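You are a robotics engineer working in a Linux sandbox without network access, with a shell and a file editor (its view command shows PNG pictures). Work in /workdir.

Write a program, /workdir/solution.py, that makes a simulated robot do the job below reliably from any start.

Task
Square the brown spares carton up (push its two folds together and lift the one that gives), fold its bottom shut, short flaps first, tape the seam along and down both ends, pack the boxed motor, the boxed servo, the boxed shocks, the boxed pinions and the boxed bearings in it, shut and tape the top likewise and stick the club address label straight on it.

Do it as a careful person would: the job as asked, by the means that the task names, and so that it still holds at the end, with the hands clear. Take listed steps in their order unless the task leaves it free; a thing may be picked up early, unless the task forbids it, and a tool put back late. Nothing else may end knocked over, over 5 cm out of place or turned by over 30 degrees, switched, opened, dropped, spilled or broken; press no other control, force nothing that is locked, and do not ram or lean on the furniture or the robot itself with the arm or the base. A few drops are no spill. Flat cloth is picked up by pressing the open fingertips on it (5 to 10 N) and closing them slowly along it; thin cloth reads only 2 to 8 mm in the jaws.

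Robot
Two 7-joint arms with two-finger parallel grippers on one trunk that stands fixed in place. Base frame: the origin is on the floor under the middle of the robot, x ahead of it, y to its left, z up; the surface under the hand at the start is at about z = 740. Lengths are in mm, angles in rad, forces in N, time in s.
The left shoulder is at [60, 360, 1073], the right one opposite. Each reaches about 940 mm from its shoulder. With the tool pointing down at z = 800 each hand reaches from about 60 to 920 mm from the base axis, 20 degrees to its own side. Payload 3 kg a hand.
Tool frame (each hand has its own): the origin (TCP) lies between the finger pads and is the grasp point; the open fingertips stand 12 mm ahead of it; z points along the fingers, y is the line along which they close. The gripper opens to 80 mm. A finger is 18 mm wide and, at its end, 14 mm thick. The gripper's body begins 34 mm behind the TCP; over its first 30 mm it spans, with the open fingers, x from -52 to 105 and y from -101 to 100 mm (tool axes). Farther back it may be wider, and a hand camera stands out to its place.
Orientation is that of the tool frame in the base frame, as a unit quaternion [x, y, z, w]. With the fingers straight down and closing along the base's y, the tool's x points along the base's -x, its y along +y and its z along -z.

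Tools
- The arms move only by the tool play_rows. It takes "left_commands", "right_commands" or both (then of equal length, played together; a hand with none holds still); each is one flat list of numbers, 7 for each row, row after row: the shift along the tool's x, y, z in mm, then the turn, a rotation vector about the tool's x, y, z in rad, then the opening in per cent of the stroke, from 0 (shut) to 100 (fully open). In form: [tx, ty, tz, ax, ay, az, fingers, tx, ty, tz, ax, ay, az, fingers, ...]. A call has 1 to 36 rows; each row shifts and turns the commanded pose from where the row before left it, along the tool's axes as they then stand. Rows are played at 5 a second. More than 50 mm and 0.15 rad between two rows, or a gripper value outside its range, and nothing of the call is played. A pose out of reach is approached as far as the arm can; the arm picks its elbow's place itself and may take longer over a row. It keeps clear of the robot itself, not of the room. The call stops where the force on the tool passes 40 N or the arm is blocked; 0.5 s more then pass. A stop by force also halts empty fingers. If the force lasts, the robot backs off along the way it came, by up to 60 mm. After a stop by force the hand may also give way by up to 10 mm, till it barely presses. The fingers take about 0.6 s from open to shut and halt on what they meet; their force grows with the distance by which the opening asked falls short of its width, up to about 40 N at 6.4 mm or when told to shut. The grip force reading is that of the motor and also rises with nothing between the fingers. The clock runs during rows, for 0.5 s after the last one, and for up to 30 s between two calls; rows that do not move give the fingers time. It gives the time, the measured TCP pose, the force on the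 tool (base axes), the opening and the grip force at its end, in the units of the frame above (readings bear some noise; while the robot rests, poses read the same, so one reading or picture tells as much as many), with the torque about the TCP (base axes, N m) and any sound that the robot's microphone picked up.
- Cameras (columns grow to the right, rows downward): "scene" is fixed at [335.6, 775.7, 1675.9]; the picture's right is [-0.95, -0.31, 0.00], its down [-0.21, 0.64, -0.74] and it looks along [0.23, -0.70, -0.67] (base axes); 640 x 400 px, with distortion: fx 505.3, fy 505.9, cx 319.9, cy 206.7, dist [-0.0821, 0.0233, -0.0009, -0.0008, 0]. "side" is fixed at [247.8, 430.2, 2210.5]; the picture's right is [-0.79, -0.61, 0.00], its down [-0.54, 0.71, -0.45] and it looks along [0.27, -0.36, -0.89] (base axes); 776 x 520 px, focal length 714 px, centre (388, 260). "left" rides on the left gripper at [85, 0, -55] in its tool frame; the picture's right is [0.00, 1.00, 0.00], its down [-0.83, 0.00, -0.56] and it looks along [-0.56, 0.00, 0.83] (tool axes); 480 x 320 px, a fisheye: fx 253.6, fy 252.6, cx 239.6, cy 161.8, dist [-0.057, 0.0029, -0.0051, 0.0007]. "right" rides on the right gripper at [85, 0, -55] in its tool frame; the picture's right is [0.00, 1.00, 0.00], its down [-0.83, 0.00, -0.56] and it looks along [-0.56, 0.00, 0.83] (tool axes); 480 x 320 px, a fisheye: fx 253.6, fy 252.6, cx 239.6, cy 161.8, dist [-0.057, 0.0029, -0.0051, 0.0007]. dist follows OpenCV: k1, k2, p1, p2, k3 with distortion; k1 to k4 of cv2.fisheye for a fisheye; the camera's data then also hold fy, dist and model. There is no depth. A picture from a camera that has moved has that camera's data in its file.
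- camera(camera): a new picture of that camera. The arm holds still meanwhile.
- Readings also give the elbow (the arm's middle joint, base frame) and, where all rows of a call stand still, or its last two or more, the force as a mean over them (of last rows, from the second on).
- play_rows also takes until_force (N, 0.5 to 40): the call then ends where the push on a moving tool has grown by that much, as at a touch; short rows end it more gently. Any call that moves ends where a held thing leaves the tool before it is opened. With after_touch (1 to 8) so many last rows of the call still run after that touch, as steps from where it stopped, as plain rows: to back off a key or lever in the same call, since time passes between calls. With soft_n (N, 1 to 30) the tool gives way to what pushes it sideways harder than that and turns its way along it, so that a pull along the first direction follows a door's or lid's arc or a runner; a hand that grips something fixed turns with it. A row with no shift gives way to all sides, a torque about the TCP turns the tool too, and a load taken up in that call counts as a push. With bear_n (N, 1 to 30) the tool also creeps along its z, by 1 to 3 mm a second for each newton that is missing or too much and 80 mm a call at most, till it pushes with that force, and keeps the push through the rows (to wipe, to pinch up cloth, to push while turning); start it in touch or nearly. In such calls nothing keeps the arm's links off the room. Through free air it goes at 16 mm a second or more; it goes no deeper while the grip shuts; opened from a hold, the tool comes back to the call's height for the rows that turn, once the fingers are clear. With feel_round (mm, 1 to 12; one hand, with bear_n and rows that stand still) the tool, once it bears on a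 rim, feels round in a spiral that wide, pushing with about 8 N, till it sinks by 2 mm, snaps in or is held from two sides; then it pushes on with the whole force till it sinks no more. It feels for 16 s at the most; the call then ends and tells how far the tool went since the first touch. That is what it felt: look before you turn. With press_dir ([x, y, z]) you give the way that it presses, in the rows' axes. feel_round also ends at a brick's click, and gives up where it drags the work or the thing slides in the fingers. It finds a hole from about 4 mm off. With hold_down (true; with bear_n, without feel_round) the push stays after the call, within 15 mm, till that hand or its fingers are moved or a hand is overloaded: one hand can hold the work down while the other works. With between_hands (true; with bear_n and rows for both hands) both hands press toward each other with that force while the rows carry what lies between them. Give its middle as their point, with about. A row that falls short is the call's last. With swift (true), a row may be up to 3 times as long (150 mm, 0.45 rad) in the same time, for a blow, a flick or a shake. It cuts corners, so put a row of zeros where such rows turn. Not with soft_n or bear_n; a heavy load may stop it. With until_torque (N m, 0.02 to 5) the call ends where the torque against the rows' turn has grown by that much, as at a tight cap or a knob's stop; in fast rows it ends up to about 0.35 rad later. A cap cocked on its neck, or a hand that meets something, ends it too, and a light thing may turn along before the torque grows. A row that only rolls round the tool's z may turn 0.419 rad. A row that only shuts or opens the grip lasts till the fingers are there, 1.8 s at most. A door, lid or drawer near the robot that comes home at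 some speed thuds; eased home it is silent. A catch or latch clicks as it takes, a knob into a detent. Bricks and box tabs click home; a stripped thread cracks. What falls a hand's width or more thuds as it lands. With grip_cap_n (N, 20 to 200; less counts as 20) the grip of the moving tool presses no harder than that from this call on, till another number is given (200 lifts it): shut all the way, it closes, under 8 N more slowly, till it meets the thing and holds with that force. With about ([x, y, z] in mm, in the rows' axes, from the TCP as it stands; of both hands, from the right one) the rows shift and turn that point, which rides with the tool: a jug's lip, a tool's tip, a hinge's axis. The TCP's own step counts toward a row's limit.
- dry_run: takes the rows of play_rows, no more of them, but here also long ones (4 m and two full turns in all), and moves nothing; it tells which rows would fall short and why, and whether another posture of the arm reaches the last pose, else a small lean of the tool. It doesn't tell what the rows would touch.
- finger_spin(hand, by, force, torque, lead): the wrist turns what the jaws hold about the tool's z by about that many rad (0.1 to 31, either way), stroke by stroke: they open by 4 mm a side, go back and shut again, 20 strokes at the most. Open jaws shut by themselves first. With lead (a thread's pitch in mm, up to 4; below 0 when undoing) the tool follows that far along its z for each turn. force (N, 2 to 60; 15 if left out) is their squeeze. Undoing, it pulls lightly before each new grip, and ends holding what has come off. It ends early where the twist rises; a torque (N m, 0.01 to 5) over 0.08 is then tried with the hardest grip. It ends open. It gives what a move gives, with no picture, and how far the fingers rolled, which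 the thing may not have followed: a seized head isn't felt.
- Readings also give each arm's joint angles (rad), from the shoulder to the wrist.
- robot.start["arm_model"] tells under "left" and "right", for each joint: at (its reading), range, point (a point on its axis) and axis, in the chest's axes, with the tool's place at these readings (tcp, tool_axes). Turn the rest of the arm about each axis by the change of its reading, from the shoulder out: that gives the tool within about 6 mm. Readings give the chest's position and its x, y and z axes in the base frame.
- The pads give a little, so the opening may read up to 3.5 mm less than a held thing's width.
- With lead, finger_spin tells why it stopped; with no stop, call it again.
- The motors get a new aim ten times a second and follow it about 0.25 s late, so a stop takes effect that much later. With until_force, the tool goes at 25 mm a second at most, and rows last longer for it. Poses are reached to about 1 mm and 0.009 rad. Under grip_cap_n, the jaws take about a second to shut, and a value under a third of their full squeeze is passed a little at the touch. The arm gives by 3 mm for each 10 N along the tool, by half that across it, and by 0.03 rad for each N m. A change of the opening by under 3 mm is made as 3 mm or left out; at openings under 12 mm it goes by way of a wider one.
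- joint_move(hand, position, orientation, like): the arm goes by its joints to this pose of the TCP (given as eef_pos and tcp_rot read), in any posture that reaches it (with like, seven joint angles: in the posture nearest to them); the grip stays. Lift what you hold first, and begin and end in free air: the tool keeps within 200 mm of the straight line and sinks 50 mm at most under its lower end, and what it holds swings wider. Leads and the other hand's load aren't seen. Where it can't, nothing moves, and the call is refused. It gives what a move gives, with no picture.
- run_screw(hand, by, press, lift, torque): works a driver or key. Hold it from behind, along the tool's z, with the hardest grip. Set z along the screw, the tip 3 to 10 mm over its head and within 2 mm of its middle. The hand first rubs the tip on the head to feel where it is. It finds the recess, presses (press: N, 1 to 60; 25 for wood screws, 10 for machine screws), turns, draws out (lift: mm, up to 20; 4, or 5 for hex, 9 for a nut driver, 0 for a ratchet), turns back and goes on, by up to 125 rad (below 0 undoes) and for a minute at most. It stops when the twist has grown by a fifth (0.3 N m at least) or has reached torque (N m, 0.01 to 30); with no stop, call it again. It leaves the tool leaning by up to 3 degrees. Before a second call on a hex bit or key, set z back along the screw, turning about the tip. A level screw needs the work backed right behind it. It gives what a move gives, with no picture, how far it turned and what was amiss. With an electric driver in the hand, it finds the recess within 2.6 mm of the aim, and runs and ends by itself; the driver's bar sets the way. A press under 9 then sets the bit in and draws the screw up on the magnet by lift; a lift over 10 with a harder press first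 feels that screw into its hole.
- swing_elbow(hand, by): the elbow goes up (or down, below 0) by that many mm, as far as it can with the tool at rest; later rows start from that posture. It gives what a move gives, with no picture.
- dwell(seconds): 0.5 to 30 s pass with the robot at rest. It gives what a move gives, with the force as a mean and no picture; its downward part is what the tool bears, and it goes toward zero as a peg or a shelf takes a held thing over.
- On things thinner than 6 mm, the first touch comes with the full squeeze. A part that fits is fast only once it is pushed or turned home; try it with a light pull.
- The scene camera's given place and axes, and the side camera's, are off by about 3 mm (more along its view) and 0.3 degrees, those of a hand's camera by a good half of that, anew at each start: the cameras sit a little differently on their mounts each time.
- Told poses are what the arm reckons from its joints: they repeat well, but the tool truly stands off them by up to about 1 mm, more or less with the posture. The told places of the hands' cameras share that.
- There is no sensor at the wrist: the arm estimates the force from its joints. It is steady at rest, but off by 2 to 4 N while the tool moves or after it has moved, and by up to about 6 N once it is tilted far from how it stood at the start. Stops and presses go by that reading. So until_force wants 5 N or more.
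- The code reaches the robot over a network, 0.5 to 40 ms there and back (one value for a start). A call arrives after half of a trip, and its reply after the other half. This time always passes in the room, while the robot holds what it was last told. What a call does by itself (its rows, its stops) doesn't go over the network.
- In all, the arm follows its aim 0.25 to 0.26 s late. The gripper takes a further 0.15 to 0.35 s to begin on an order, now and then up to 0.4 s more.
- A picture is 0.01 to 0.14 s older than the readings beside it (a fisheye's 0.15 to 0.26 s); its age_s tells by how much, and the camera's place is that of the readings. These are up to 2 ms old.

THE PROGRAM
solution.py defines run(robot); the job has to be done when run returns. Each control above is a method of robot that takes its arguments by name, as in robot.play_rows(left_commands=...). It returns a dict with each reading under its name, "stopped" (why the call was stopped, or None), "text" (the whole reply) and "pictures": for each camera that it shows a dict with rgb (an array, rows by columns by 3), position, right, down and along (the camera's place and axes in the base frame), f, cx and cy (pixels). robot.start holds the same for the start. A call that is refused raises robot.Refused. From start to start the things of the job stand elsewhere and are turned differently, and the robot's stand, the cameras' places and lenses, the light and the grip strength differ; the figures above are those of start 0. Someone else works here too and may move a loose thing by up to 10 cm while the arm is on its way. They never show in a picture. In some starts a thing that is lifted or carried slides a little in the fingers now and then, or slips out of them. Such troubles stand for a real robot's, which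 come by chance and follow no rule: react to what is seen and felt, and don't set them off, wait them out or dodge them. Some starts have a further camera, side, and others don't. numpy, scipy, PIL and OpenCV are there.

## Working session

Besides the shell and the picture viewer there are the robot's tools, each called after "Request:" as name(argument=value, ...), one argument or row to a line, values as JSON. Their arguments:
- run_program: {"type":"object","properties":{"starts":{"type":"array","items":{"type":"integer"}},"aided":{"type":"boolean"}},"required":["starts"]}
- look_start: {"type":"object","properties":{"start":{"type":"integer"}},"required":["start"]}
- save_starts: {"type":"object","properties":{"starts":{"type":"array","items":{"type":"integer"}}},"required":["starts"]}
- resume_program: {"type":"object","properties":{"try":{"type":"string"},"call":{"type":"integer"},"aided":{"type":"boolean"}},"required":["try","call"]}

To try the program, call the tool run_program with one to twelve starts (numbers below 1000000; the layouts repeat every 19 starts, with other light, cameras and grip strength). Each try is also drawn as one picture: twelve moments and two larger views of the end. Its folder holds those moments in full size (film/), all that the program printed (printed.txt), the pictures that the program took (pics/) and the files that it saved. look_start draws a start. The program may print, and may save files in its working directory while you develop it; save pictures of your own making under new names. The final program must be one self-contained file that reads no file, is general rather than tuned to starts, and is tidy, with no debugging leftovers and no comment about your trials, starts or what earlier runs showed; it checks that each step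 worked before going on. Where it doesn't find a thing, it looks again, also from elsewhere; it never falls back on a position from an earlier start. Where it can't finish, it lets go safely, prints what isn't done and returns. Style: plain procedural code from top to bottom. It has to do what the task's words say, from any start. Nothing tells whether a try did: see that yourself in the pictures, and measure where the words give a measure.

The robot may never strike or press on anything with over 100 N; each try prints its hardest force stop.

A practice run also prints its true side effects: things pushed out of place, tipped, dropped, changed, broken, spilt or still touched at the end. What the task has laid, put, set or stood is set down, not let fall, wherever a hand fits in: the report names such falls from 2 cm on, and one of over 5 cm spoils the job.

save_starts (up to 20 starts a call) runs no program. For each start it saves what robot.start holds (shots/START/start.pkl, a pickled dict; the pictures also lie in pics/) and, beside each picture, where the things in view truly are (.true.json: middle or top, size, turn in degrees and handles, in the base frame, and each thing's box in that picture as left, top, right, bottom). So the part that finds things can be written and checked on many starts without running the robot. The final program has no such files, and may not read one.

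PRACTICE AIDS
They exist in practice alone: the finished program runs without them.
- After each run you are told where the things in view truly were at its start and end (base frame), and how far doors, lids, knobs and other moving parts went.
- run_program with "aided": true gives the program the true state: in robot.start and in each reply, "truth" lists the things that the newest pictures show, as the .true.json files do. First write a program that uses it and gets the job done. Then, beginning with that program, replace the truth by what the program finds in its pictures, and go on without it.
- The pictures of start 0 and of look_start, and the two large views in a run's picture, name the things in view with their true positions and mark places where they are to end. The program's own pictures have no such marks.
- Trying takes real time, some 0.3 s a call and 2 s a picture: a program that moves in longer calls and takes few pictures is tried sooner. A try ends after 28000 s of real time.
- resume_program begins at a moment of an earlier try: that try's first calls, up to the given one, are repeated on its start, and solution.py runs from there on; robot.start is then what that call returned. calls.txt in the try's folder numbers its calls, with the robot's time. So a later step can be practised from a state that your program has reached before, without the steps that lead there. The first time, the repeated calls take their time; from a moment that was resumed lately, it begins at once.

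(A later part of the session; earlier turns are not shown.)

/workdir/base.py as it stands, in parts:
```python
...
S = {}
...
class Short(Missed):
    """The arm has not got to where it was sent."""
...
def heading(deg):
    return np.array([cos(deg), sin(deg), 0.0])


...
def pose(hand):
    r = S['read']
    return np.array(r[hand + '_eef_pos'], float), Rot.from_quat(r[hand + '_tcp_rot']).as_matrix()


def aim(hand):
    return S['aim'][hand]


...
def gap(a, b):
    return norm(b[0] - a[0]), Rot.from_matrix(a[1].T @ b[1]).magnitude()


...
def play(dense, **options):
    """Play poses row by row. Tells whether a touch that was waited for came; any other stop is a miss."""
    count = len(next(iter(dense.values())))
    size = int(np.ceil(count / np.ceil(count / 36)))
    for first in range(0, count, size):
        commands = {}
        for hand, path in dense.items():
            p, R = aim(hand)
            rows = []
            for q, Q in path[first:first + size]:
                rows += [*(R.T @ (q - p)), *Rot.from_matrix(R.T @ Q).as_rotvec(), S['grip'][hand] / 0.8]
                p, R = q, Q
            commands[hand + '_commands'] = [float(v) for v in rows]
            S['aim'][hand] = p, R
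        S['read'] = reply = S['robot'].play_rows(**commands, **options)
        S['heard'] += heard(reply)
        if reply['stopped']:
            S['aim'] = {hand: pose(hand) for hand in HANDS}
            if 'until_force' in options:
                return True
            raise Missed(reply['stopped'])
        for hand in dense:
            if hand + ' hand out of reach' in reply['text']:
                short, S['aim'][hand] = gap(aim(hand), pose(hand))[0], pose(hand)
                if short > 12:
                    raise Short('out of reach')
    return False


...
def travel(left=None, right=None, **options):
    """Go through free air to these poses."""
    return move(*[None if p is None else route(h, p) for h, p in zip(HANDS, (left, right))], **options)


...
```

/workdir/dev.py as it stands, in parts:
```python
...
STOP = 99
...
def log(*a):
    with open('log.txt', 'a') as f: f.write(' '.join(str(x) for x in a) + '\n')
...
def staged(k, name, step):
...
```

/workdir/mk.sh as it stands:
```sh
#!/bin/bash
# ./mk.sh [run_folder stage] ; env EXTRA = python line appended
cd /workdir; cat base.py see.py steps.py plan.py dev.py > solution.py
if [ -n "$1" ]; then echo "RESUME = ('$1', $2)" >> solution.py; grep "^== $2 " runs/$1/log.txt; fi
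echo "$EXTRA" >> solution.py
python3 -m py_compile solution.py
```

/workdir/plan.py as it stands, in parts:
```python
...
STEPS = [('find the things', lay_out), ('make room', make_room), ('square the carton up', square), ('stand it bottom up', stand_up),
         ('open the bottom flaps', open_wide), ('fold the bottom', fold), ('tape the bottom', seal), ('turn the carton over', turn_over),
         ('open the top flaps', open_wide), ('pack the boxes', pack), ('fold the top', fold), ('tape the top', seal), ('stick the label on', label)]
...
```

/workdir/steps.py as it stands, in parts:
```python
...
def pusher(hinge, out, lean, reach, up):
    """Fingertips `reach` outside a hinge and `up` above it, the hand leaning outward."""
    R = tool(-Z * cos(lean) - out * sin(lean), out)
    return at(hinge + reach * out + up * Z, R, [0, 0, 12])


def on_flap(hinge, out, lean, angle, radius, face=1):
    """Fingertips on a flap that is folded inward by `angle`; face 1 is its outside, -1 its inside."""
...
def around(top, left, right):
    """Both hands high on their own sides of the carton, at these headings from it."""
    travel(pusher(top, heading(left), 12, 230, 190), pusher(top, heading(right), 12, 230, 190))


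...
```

Request:
resume_program(
  try="070_start38",
  call=172,
  aided=true,
)

```text
start 38: the program ran to its end; ended at 485 s after 57 calls; force stops 0; side effects: none; picture: runs/071_start38/film.png
truly, at the start (base frame, mm): brown spares carton middle [579.0, -102.0, 742.0], turned -98.0 degrees; boxed motor middle [764.0, 147.0, 760.0], turned 52.0 degrees; brown spares carton inside top [535.0, -96.0, 813.0], turned -98.0 degrees; boxed servo middle [583.0, 72.0, 753.0], turned -121.0 degrees; boxed shocks middle [799.0, -30.0, 751.0], turned -124.0 degrees; boxed pinions middle [690.0, 38.0, 750.0], turned 177.0 degrees; boxed bearings middle [499.0, 125.0, 752.0], turned -94.0 degrees; club address label middle [870.0, 179.0, 815.0], turned -86.0 degrees; blue battery strap middle [648.0, 255.0, 747.0], turned 0.0 degrees; long stick pack middle [628.0, 319.0, 752.0], turned 0.0 degrees; brown spares carton back wall middle [560.0, -240.0, 751.0], turned to 178.0 degrees (shut 90.0, open 0.0); rear left buggy wheel middle [583.0, 415.0, 802.0], turned to -0.0 degrees (shut 0.0, open 360.0); brown spares carton right wall middle [556.0, -270.0, 744.0], turned to 2.0 degrees (shut 90.0, open 0.0); brown spares carton back top flap middle [646.0, -252.0, 751.0], turned to 0.0 degrees (shut 90.0, open 0.0); brown spares carton back bottom flap middle [475.0, -229.0, 751.0], turned to 0.0 degrees (shut 90.0, open 0.0); brown spares carton right bottom flap middle [475.0, -259.0, 744.0], turned to -0.0 degrees (shut 90.0, open 0.0)
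truly, at the end (base frame, mm): brown spares carton middle [629.0, -160.0, 861.0], turned 5.0 degrees; boxed motor middle [760.0, 147.0, 760.0], turned 0.0 degrees; brown spares carton inside top [622.0, -88.0, 906.0], turned 5.0 degrees; boxed servo middle [378.0, 137.0, 753.0], turned 179.0 degrees; boxed shocks middle [430.0, 288.0, 751.0], turned -180.0 degrees; boxed pinions middle [512.0, 277.0, 750.0], turned -90.0 degrees; boxed bearings middle [456.0, 217.0, 752.0], turned -90.0 degrees; club address label middle [870.0, 179.0, 815.0], turned -86.0 degrees; brown spares carton back bottom flap middle [628.0, 10.0, 936.0], turned to -47.5 degrees (shut 90.0, open 0.0); brown spares carton front bottom flap middle [631.0, -186.0, 936.0], turned to -48.2 degrees (shut 90.0, open 0.0); brown spares carton left bottom flap middle [524.0, -97.0, 944.0], turned to -6.8 degrees (shut 90.0, open 0.0); orange towel middle [407.0, -559.0, 760.0], its own corners [[422.0, -566.0, 743.0], [497.0, -494.0, 743.0], [444.0, -485.0, 775.0], [430.0, -713.0, 759.0]], 29% lying open; brown spares carton back wall middle [630.0, -16.0, 861.0], turned to 95.8 degrees (shut 90.0, open 0.0); rear left buggy wheel middle [583.0, 415.0, 802.0], turned to -0.0 degrees (shut 0.0, open 360.0); brown spares carton left wall middle [528.0, -97.0, 861.0], turned to 84.2 degrees (shut 90.0, open 0.0); long stick pack middle [628.0, 319.0, 752.0], turned 0.0 degrees
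truly, parts that move: brown spares carton back wall turns from 90 (shut) to 0 (open) degrees: 178 at the start, 46.5 to 178 on the way, 95.8 at the end; rear left buggy wheel turns from 0 (shut) to 360 (open) degrees: -0 at the start, -0 to -0 on the way, -0 at the end; brown spares carton right wall turns from 90 (shut) to 0 (open) degrees: 2 at the start, 2 to 133.5 on the way, 84.2 at the end; brown spares carton back top flap turns from 90 (shut) to 0 (open) degrees: 0 at the start, -0.4 to 0.2 on the way, -0.1 at the end; brown spares carton back bottom flap turns from 90 (shut) to 0 (open) degrees: 0 at the start, -92.2 to 0 on the way, -47.5 at the end; brown spares carton right bottom flap turns from 90 (shut) to 0 (open) degrees: -0 at the start, -6.5 to -0 on the way, -1.4 at the end; brown spares carton left top flap turns from 90 (shut) to 0 (open) degrees: 0 at the start, 0 to 0 on the way, -0 at the end; brown spares carton left wall turns from 90 (shut) to 0 (open) degrees: 2 at the start, 2 to 133.5 on the way, 84.2 at the end
Stopped: out of reach. Not done: fold the bottom, tape the bottom, turn the carton over, open the top flaps, pack the boxes, fold the top, tape the top, stick the label on.
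```

```bash
cd /workdir && sed -E 's/C\[[^]]*\] y-?[0-9]+ t[0-9]+//' runs/071_start38/log.txt | cut -c1-420 | head -50
```

```text
== 5 fold the bottom call 172  03:06:30
   q [0.045, -0.51, 0.567, 2.449, 0.379, 0.948, -0.391] [-35.0, 320.0, 1383.0] [0.243, 0.579, -0.213, 1.122, 0.274, 1.593, -2.32] [298.1, -319.2, 1292.9]
 173 around:2 L1,2,0 w59.8 R-1,-2,0 w59.8  Kbf=-48 fbf=-48 rw=84 
 174 fold_short:8 L1,-1,-1 w59.8 R-1,-4,0 w59.8  Kbf=-48 fbf=-48 rw=84 
 175 fold_short:9 L2,0,1 w59.8 R0,-2,0 w59.8  Kbf=-48 fbf=-48 rw=84 
   q [-0.007, 0.361, 0.929, 2.065, -0.522, 0.84, 1.227] [218.1, 295.0, 1351.0] [0.356, 0.642, 0.037, 1.379, 0.024, 1.232, -2.766] [298.0, -268.1, 1276.1]
 176 fold_short:10 L1,3,-2 w59.8 R1,-3,0 w59.8  Kbf=-48 fbf=-48 rw=84 !! left hand out of reach, approached as far as the arm can: row 7 (row 7: the arm would meet the other arm; short by 4.0 mm and 0.0 rad)
* MISSED fold_short out of reach
 177 draw_back:7 L0,0,-1 w59.8 R0,-3,1 w59.8  Kbf=-48 fbf=-48 rw=84 
 178 lift_hands:3 L0,1,1 w59.8 R1,-2,-1 w59.8  Kbf=-48 fbf=-48 rw=84 
   q [-0.286, -0.386, 0.569, 2.386, 0.229, 1.096, -0.642] [20.0, 301.9, 1391.9] [0.155, -0.443, -0.162, 2.592, -0.099, 0.723, -0.719] [1.1, -382.9, 1393.1]
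 179 rest:6 L2,2,0 w80.1 R1,-3,0 w80.1  Kbf=-48 fbf=-48 
 180 find_carton:7 L3,3,0 w80.1 R0,-2,-1 w80.1  Kbf=-48 fbf=-48 rw=84 
 181 find_carton:8 L3,3,0 w80.1 R0,-2,-1 w80.1  Kbf=-48 fbf=-48 rw=84 
* carton [578. -89. 912.] -1.0 38.35 (912, -50, 3, 6) err (array([2., 1., 0.]), np.float64(-1.0)) 6.7s
   q [-0.297, -0.382, 0.578, 2.382, 0.234, 1.101, -0.646] [22.0, 301.0, 1392.0] [0.155, -0.438, -0.162, 2.583, -0.098, 0.735, -0.726] [1.9, -383.1, 1394.2]
 184 rest:6 L1,-2,0 w80.1 R0,-3,-1 w80.1  Kbf=-48 fbf=-48 
   q [-0.105, -0.559, 0.693, 2.431, 0.469, 0.997, -0.464] [-48.1, 296.0, 1375.1] [0.262, 0.387, -0.19, 1.312, 0.218, 1.326, -2.334] [252.2, -324.9, 1334.9]
 185 around:2 L4,1,0 w59.8 R0,-3,0 w59.8  Kbf=-48 fbf=-48 rw=84 
 186 fold_short:8 L0,1,0 w59.8 R0,-4,-1 w59.8  Kbf=-48 fbf=-48 rw=84 
 187 fold_short:9 L2,3,-2 w59.8 R0,-2,-1 w59.8  Kbf=-48 fbf=-48 rw=84 
 188 fold_short:10 L2,1,0 w59.8 R0,-2,0 w59.8  Kbf=-48 fbf=-48 lbf=2 rw=84 
 189 fold_short:11 L6,-1,4 w59.8 R-6,-2,6 w59.8  Kbf=-48 fbf=-48 lbf=-18 rbf=-6 rw=84 
 190 fold_short:12 L6,0,4 w59.8 R-6,-2,6 w59.8  Kbf=-48 fbf=-48 lbf=-18 rbf=-6 rw=84 
 191 fold_short:13 L4,2,-2 w59.8 R0,-2,0 w59.8  Kbf=-48 fbf=-48 lbf=-7 rbf=-1 rw=84 
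 192 fold_short:14 L2,2,-2 w59.8 R1,-2,-1 w59.8  Kbf=-48 fbf=-48 lbf=-7 rbf=-1 rw=84 
   q [-0.089, -0.555, 0.679, 2.436, 0.469, 0.988, -0.466] [-47.0, 297.9, 1374.9] [0.253, 0.382, -0.176, 1.321, 0.211, 1.318, -2.32] [251.2, -326.1, 1336.1]
 193 around:2 L1,1,0 w59.8 R0,-3,-1 w59.8  Kbf=-48 fbf=-48 lbf=-7 rbf=-1 rw=84 
 194 find_carton:7 L2,1,0 w80.1 R-2,-2,0 w80.1  Kbf=-48 fbf=-48 lbf=-7 rbf=-1 rw=84 
 195 find_carton:8 L2,1,0 w80.1 R-2,-3,0 w80.1  Kbf=-48 fbf=-48 lbf=-7 rbf=-1 rw=84 
* carton [632. -85. 912.] 4.5 33.02 (912, -50, 3, 6) err (array([3., 3., 0.]), np.float64(-0.5)) 6.8s
 198 find_carton:7 L2,0,-1 w80.1 R0,-3,-1 w80.1  Kbf=-48 fbf=-48 lbf=-7 rbf=-1 rw=84 
 199 find_carton:8 L2,0,-1 w80.1 R0,-3,-1 w80.1  Kbf=-48 fbf=-48 lbf=-7 rbf=-1 rw=84 
* carton [628. -87. 912.] 4.5 34.45 (912, -50, -2, 4) err (array([-2.,  1.,  0.]), np.float64(-0.5)) 17.1s
   q [-0.269, -0.377, 0.552, 2.384, 0.223, 1.094, -0.641] [22.0, 305.1, 1393.1] [0.159, -0.443, -0.168, 2.59, -0.098, 0.726, -0.724] [1.0, -382.9, 1393.0]
 202 rest:6 L0,-1,0 w80.1 R0,-2,-1 w80.1  Kbf=-48 fbf=-48 lbf=-7 
   q [-0.161, -0.401, 0.698, 2.33, 0.379, 0.951, -0.45] [4.0, 296.8, 1388.8] [0.187, 0.641, -0.143, 0.876, 0.223, 1.506, -2.304] [311.9, -323.8, 1278.1]
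 203 around:2 L2,0,0 w59.8 R1,-4,1 w59.8  Kbf=-48 fbf=-48 lbf=-7 rbf=-1 rw=84 
   q [-0.305, 0.079, 1.143, 2.122, -0.129, 0.906, 0.744] [138.9, 306.1, 1385.0] [0.304, 0.946, -0.073, 0.506, 0.066, 1.506, -2.648] [351.8, -275.1, 1191.1]
 204 fold_short:8 L4,0,0 w59.8 R-1,-3,-1 w59.8  Kbf=-48 fbf=-48 lbf=-7 rbf=-1 rw=84 !! right hand out of reach, approached as far as the arm can: row 5 (row 5: the arm is stretched; short by 16.0 mm and 0.07 rad)
* MISSED fold_short out of reach
   q [-0.319, 0.019, 1.145, 2.1, -0.058, 0.948, 0.691] [122.0, 300.9, 1388.0] [0.302, 0.935, -0.073, 0.499, 0.065, 1.524, -2.648] [351.1, -274.9, 1194.2]
 205 draw_back:7 L3,1,-1 w59.8 R1,-3,-1 w59.8  Kbf=-48 fbf=-48 lbf=-7 rbf=-1 rw=84 !! right hand out of reach, approached as far as the arm can: row 2 (row 2: the arm is stretched; short by 11.0 mm and 0.0 rad)
   q [-0.424, -0.166, 0.602, 2.175, 0.138, 1.075, -0.915] [93.3, 324.0, 1396.1] [0.223, -0.405, -0.211, 2.459, -0.094, 1.079, -0.707] [15.0, -387.9, 1394.9]
 206 rest:6 L1,0,0 w80.1 R1,-2,0 w80.1  Kbf=-48 fbf=-48 lbf=-7 
 207 find_carton:7 L1,1,0 w80.1 R-1,-2,-1 w80.1  Kbf=-48 fbf=-48 ftf=1 lbf=-7 rbf=-1 rw=84 
 208 find_carton:8 L1,1,0 w80.1 R-1,-2,-1 w80.1  Kbf=-48 fbf=-48 ftf=1 lbf=-7 rbf=-1 rw=84 
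* carton [619. -86. 912.] 5.5 26.93 (912, -50, -12, 0) err (array([-10.,   2.,   0.]), np.float64(0.5)) 6.6s
   q [-0.435, -0.168, 0.613, 2.176, 0.138, 1.07, -0.922] [93.0, 323.1, 1395.9] [0.22, -0.401, -0.206, 2.454, -0.093, 1.087, -0.712] [15.0, -386.9, 1394.8]
 211 rest:6 L1,1,0 w80.1 R0,-1,-1 w80.1  Kbf=-48 fbf=-48 lbf=-7 
```

```bash
cd /workdir && grep -n "18[5-9]\|19[0-3]" runs/071_start38/calls.txt | head -12; ls runs/071_start38/film; grep -E '^ (188|189|190|191|192) ' runs/071_start38/log.txt | cut -c1-200; grep -A8 'fold_short:9' runs/070_start39/log.txt | head -7 | cut -c1-200
```

```text
104:104 189.3 s play_rows
105:105 191.5 s play_rows
106:106 193.4 s play_rows
185:185 352.0 s play_rows
186:186 354.5 s play_rows
187:187 356.2 s play_rows
188:188 360.5 s play_rows
189:189 362.0 s play_rows
190:190 374.5 s dwell
191:191 376.5 s play_rows
192:192 377.8 s play_rows
193:193 379.6 s play_rows
00_0s.png
01_33s.png
02_50s.png
03_76s.png
04_101s.png
05_127s.png
06_164s.png
07_214s.png
08_267s.png
09_336s.png
10_412s.png
11_485s.png
 188 fold_short:10 L2,1,0 w59.8 R0,-2,0 w59.8 C[628,-159,861] y6 t90 Kbf=-48 fbf=-48 lbf=2 rw=84 
 189 fold_short:11 L6,-1,4 w59.8 R-6,-2,6 w59.8 C[629,-159,861] y5 t90 Kbf=-48 fbf=-48 lbf=-18 rbf=-6 rw=84 
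 190 fold_short:12 L6,0,4 w59.8 R-6,-2,6 w59.8 C[629,-159,861] y5 t90 Kbf=-48 fbf=-48 lbf=-18 rbf=-6 rw=84 
 191 fold_short:13 L4,2,-2 w59.8 R0,-2,0 w59.8 C[629,-160,861] y5 t90 Kbf=-48 fbf=-48 lbf=-7 rbf=-1 rw=84 
 192 fold_short:14 L2,2,-2 w59.8 R1,-2,-1 w59.8 C[629,-160,861] y5 t90 Kbf=-48 fbf=-48 lbf=-7 rbf=-1 rw=84 
 185 fold_short:9 L0,1,1 w60.0 R0,-1,-2 w60.0 C[553,-199,861] y-1 t90 fbf=-48 rw=85 
 186 fold_short:10 L3,0,8 w60.0 R-4,1,6 w60.0 C[560,-198,861] y0 t90 Kbf=-48 fbf=-48 lbf=80 rbf=86 rw=90 
 187 fold_short:11 L4,0,6 w60.0 R-4,0,8 w60.0 C[561,-198,861] y0 t90 Kbf=-58 lbf=143 rbf=146 rw=90 
 188 fold_short:12 L4,-1,5 w60.0 R-3,0,7 w60.0 C[561,-198,861] y0 t90 Kbf=-58 lbf=143 rbf=146 rw=90 
 189 fold_short:13 L0,0,0 w60.0 R0,0,-1 w60.0 C[561,-198,861] y0 t90 Kbf=-48 fbf=-48 lbf=86 rbf=88 rw=90 
 190 fold_short:14 L0,-1,-1 w60.0 R0,1,-2 w60.0 C[561,-198,861] y0 t90 Kbf=-48 fbf=-48 lbf=86 rbf=88 rw=90 
 191 around:2 L1,0,1 w60.0 R0,0,-2 w60.0 C[561,-198,861] y0 t90 Kbf=-48 fbf=-48 lbf=86 rbf=88 rw=90 
```

View /workdir/runs/071_start38/film.png

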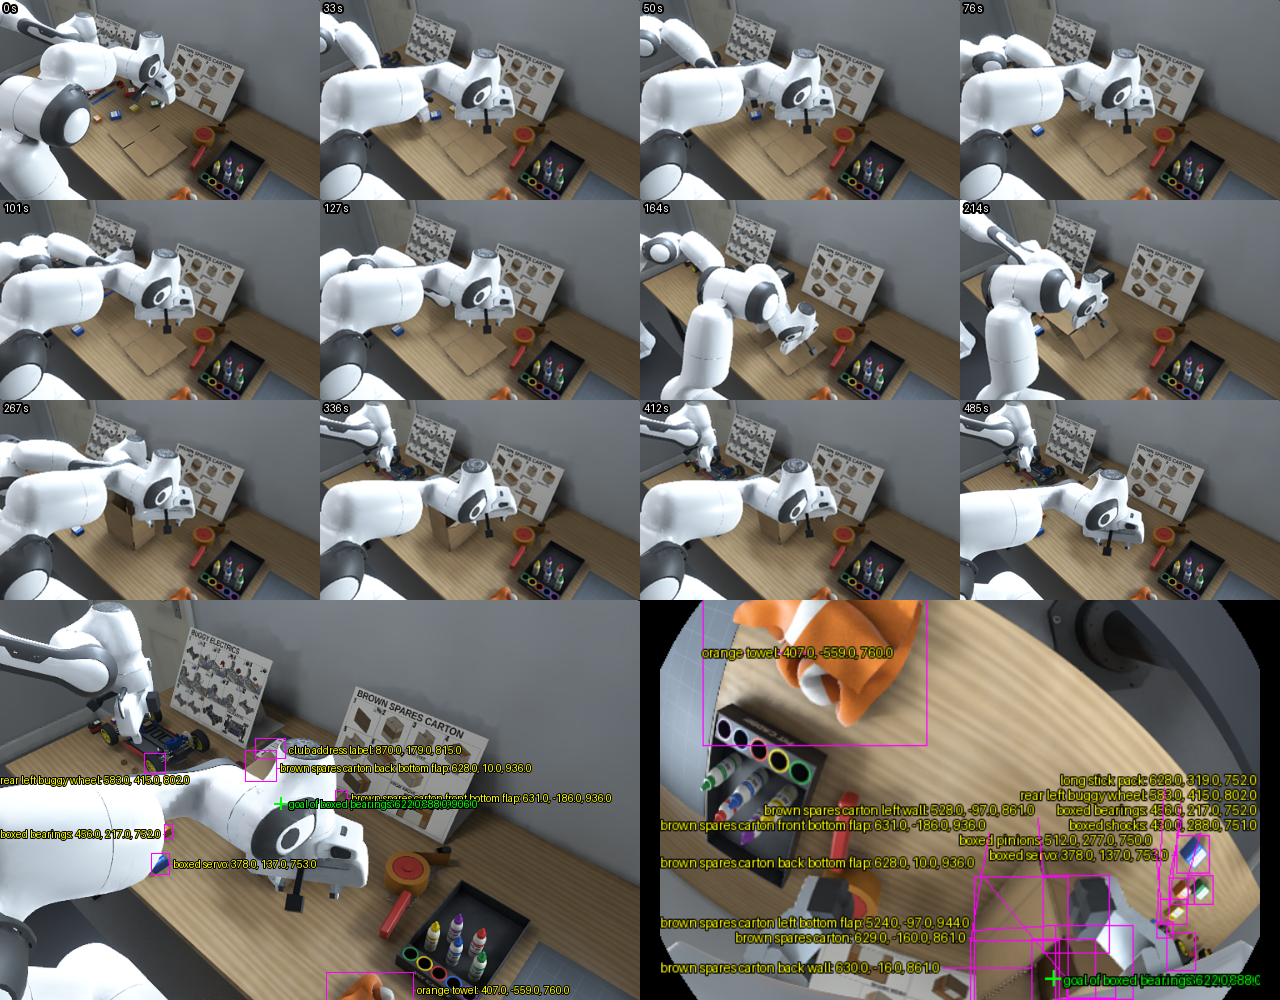

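```bash
cd /workdir && python3 - <<'E'
def sub(f,a,b,n=1):
    s=open(f).read(); assert s.count(a)==n,(f,a,s.count(a)); open(f,'w').write(s.replace(a,b))
sub('base.py','''        for hand in dense:
            if hand + ' hand out of reach' in reply['text']:
                short, S['aim'][hand] = gap(aim(hand), pose(hand))[0], pose(hand)
                if short > 12:
                    raise Short('out of reach')
''','''        if 'out of reach' in reply['text']:
            short = max(gap(aim(hand), pose(hand))[0] for hand in dense) > 12
            S['aim'].update({hand: pose(hand) for hand in dense if short or hand + ' hand out of reach' in reply['text']})
            if short:
                raise Short('out of reach')
''')
E
cat > exp.py <<'E'
def rows_for(hand, path):
    p, R = aim(hand); rows = []
    for q, Q in path:
        rows += [*(R.T @ (q - p)), *Rot.from_matrix(R.T @ Q).as_rotvec(), S['grip'][hand] / 0.8]; p, R = q, Q
    return [float(v) for v in rows]
def probe(top, a, tag):
    flap = lambda o, angle: on_flap(top + 102 * o - 4 * Z, o, np.interp(angle, [-70, 0, 70, 100, 150], [3, 8, 22, 22, 17]), angle, np.interp(angle, [0, 70, 130], [52, 42, 36]))
    out = []
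    for dx in (-20, 0, 20):
      for d in range(-40, 41, 5):
        P = [[(flap(o, t)[0] + s * d * Y + dx * X, flap(o, t)[1]) for t in range(-70, 151, 10)] for o, s in ((-a, 1), (a, -1))]
        r = S['robot'].r.dry_run(left_commands=rows_for('left', P[0]), right_commands=rows_for('right', P[1]))
        if d in (-40, 40) and dx == 0: log(r['text'][:400])
        if 'meet' not in r['text']: out.append(d); break
    log('* probe', tag, out, S['read']['left_joint angles'], S['read']['right_joint angles'], S['read']['right_elbow'])
def fold():
    top, yaw = S['carton']; a = heading(yaw); outs = (-a, a)
    free = lambda o, reach, up: pusher(top + 102 * o - 4 * Z, o, 3 if reach else 18, reach, up)
    S['grip'].update(left=60, right=60)
    around(top, 135, -45)
    travel(*[free(o, 86, 95) for o in outs])
    probe(top, a, 'plain')
    for by in (-10, -10, -15):
        S['read'] = S['robot'].swing_elbow(hand='right', by=by)
        probe(top, a, 'swing %d' % by)
STEPS[5] = ('x', staged(5, 'x', fold)); STOP = 6
E
EXTRA="$(cat exp.py)" ./mk.sh 070_start38 5
```

```text
== 5 fold the bottom call 172  02:29:52
```

Request:
resume_program(
  try="070_start38",
  call=172,
  aided=true,
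)

```text
start 38: the program ran to its end; ended at 331 s after 30 calls; force stops 0; side effects: none; picture: runs/072_start38/film.png
truly, at the start (base frame, mm): brown spares carton middle [579.0, -102.0, 742.0], turned -98.0 degrees; boxed motor middle [764.0, 147.0, 760.0], turned 52.0 degrees; brown spares carton inside top [535.0, -96.0, 813.0], turned -98.0 degrees; boxed servo middle [583.0, 72.0, 753.0], turned -121.0 degrees; boxed shocks middle [799.0, -30.0, 751.0], turned -124.0 degrees; boxed pinions middle [690.0, 38.0, 750.0], turned 177.0 degrees; boxed bearings middle [499.0, 125.0, 752.0], turned -94.0 degrees; club address label middle [870.0, 179.0, 815.0], turned -86.0 degrees; blue battery strap middle [648.0, 255.0, 747.0], turned 0.0 degrees; long stick pack middle [628.0, 319.0, 752.0], turned 0.0 degrees; brown spares carton back wall middle [560.0, -240.0, 751.0], turned to 178.0 degrees (shut 90.0, open 0.0); rear left buggy wheel middle [583.0, 415.0, 802.0], turned to -0.0 degrees (shut 0.0, open 360.0); brown spares carton right wall middle [556.0, -270.0, 744.0], turned to 2.0 degrees (shut 90.0, open 0.0); brown spares carton back top flap middle [646.0, -252.0, 751.0], turned to 0.0 degrees (shut 90.0, open 0.0); brown spares carton back bottom flap middle [475.0, -229.0, 751.0], turned to 0.0 degrees (shut 90.0, open 0.0); brown spares carton right bottom flap middle [475.0, -259.0, 744.0], turned to -0.0 degrees (shut 90.0, open 0.0)
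truly, at the end (base frame, mm): brown spares carton middle [569.0, -162.0, 861.0], turned 0.0 degrees; boxed motor middle [760.0, 147.0, 760.0], turned 0.0 degrees; brown spares carton inside top [569.0, -91.0, 906.0], turned 0.0 degrees; boxed servo middle [378.0, 137.0, 753.0], turned 179.0 degrees; boxed shocks middle [430.0, 288.0, 751.0], turned -180.0 degrees; boxed pinions middle [512.0, 277.0, 750.0], turned -90.0 degrees; boxed bearings middle [456.0, 217.0, 752.0], turned -90.0 degrees; club address label middle [870.0, 179.0, 815.0], turned -86.0 degrees; brown spares carton left bottom flap middle [475.0, -91.0, 944.0], turned to -0.0 degrees (shut 90.0, open 0.0); brown spares carton right bottom flap middle [678.0, -91.0, 944.0], turned to 0.0 degrees (shut 90.0, open 0.0); brown spares carton left wall middle [475.0, -91.0, 861.0], turned to 83.8 degrees (shut 90.0, open 0.0); brown spares carton right wall middle [678.0, -91.0, 861.0], turned to 83.8 degrees (shut 90.0, open 0.0); brown spares carton front bottom flap middle [569.0, -189.0, 936.0], turned to -48.4 degrees (shut 90.0, open 0.0); brown spares carton back bottom flap middle [584.0, 7.0, 936.0], turned to -47.7 degrees (shut 90.0, open 0.0); brown spares carton back wall middle [584.0, -20.0, 861.0], turned to 96.2 degrees (shut 90.0, open 0.0); brown spares carton left top flap middle [475.0, -91.0, 779.0], turned to -0.0 degrees (shut 90.0, open 0.0)
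truly, parts that move: brown spares carton back wall turns from 90 (shut) to 0 (open) degrees: 178 at the start, 96.2 to 178 on the way, 96.2 at the end; rear left buggy wheel turns from 0 (shut) to 360 (open) degrees: -0 at the start, -0 to -0 on the way, -0 at the end; brown spares carton right wall turns from 90 (shut) to 0 (open) degrees: 2 at the start, 2 to 83.8 on the way, 83.8 at the end; brown spares carton back top flap turns from 90 (shut) to 0 (open) degrees: 0 at the start, 0 to 0 on the way, 0 at the end; brown spares carton back bottom flap turns from 90 (shut) to 0 (open) degrees: 0 at the start, -47.7 to 0 on the way, -47.7 at the end; brown spares carton right bottom flap turns from 90 (shut) to 0 (open) degrees: -0 at the start, -0 to -0 on the way, 0 at the end; brown spares carton front bottom flap turns from 90 (shut) to 0 (open) degrees: -48.4 at the start, -48.4 to -48.4 on the way, -48.4 at the end; brown spares carton left bottom flap turns from 90 (shut) to 0 (open) degrees: -0 at the start, -0 to -0 on the way, -0 at the end
```

```bash
cd /workdir && sed -E 's/C\[[^]]*\] y-?[0-9]+ t[0-9]+//' runs/072_start38/log.txt | cut -c1-420 | head -40
```

```text
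== 5 x call 172  03:11:01
   q [0.047, -0.508, 0.564, 2.447, 0.379, 0.949, -0.401] [-35.0, 320.0, 1383.0] [0.246, 0.574, -0.215, 1.131, 0.271, 1.587, -2.32] [296.1, -319.2, 1293.9]
 173 around:2 L0,2,0 w59.8 R-1,-2,0 w59.8  Kbf=-48 fbf=-48 rw=84 
 174 fold:5 L1,1,-2 w59.8 R-1,-4,0 w59.8  Kbf=-48 fbf=-48 rw=84 
left hand would fall short: row 1 (row 1: the arm would meet the other arm; short by 26.0 mm and 0.0 rad; another posture of the arm reaches the last pose)
* probe plain [-40, -5, -35] [-0.143, 0.166, 1.115, 2.131, -0.243, 0.915, 1.114] [0.417, 0.817, -0.105, 0.976, 0.096, 1.401, -2.815] [326.0, -252.1, 1228.8]
 175 fold:8 L0,1,1 w59.8 R0,-2,-1 w59.8  Kbf=-48 fbf=-48 rw=84 
left hand would fall short: row 7, 8 (row 7: the arm would meet the other arm; short by 9.0 mm and 0.017 rad; another posture of the arm reaches the last pose)
* probe swing -10 [-40, -30, -35] [-0.143, 0.166, 1.115, 2.131, -0.243, 0.915, 1.114] [0.11, 0.859, 0.457, 0.97, -0.321, 1.424, -2.653] [342.1, -292.1, 1223.0]
 176 fold:8 L2,1,0 w59.8 R0,-3,-1 w59.8  Kbf=-48 fbf=-48 rw=84 
every row is in reach
* probe swing -10 [-40, -40, -30] [-0.143, 0.166, 1.115, 2.131, -0.243, 0.915, 1.114] [0.019, 0.906, 0.646, 0.96, -0.471, 1.454, -2.599] [347.9, -304.7, 1216.0]
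 177 fold:8 L1,1,1 w59.8 R0,-3,0 w59.8  Kbf=-48 fbf=-48 rw=84 
every row is in reach
* probe swing -15 [-40, -40, -40] [-0.143, 0.166, 1.115, 2.131, -0.243, 0.915, 1.114] [-0.066, 0.977, 0.862, 0.942, -0.654, 1.504, -2.541] [356.1, -317.0, 1205.0]
```

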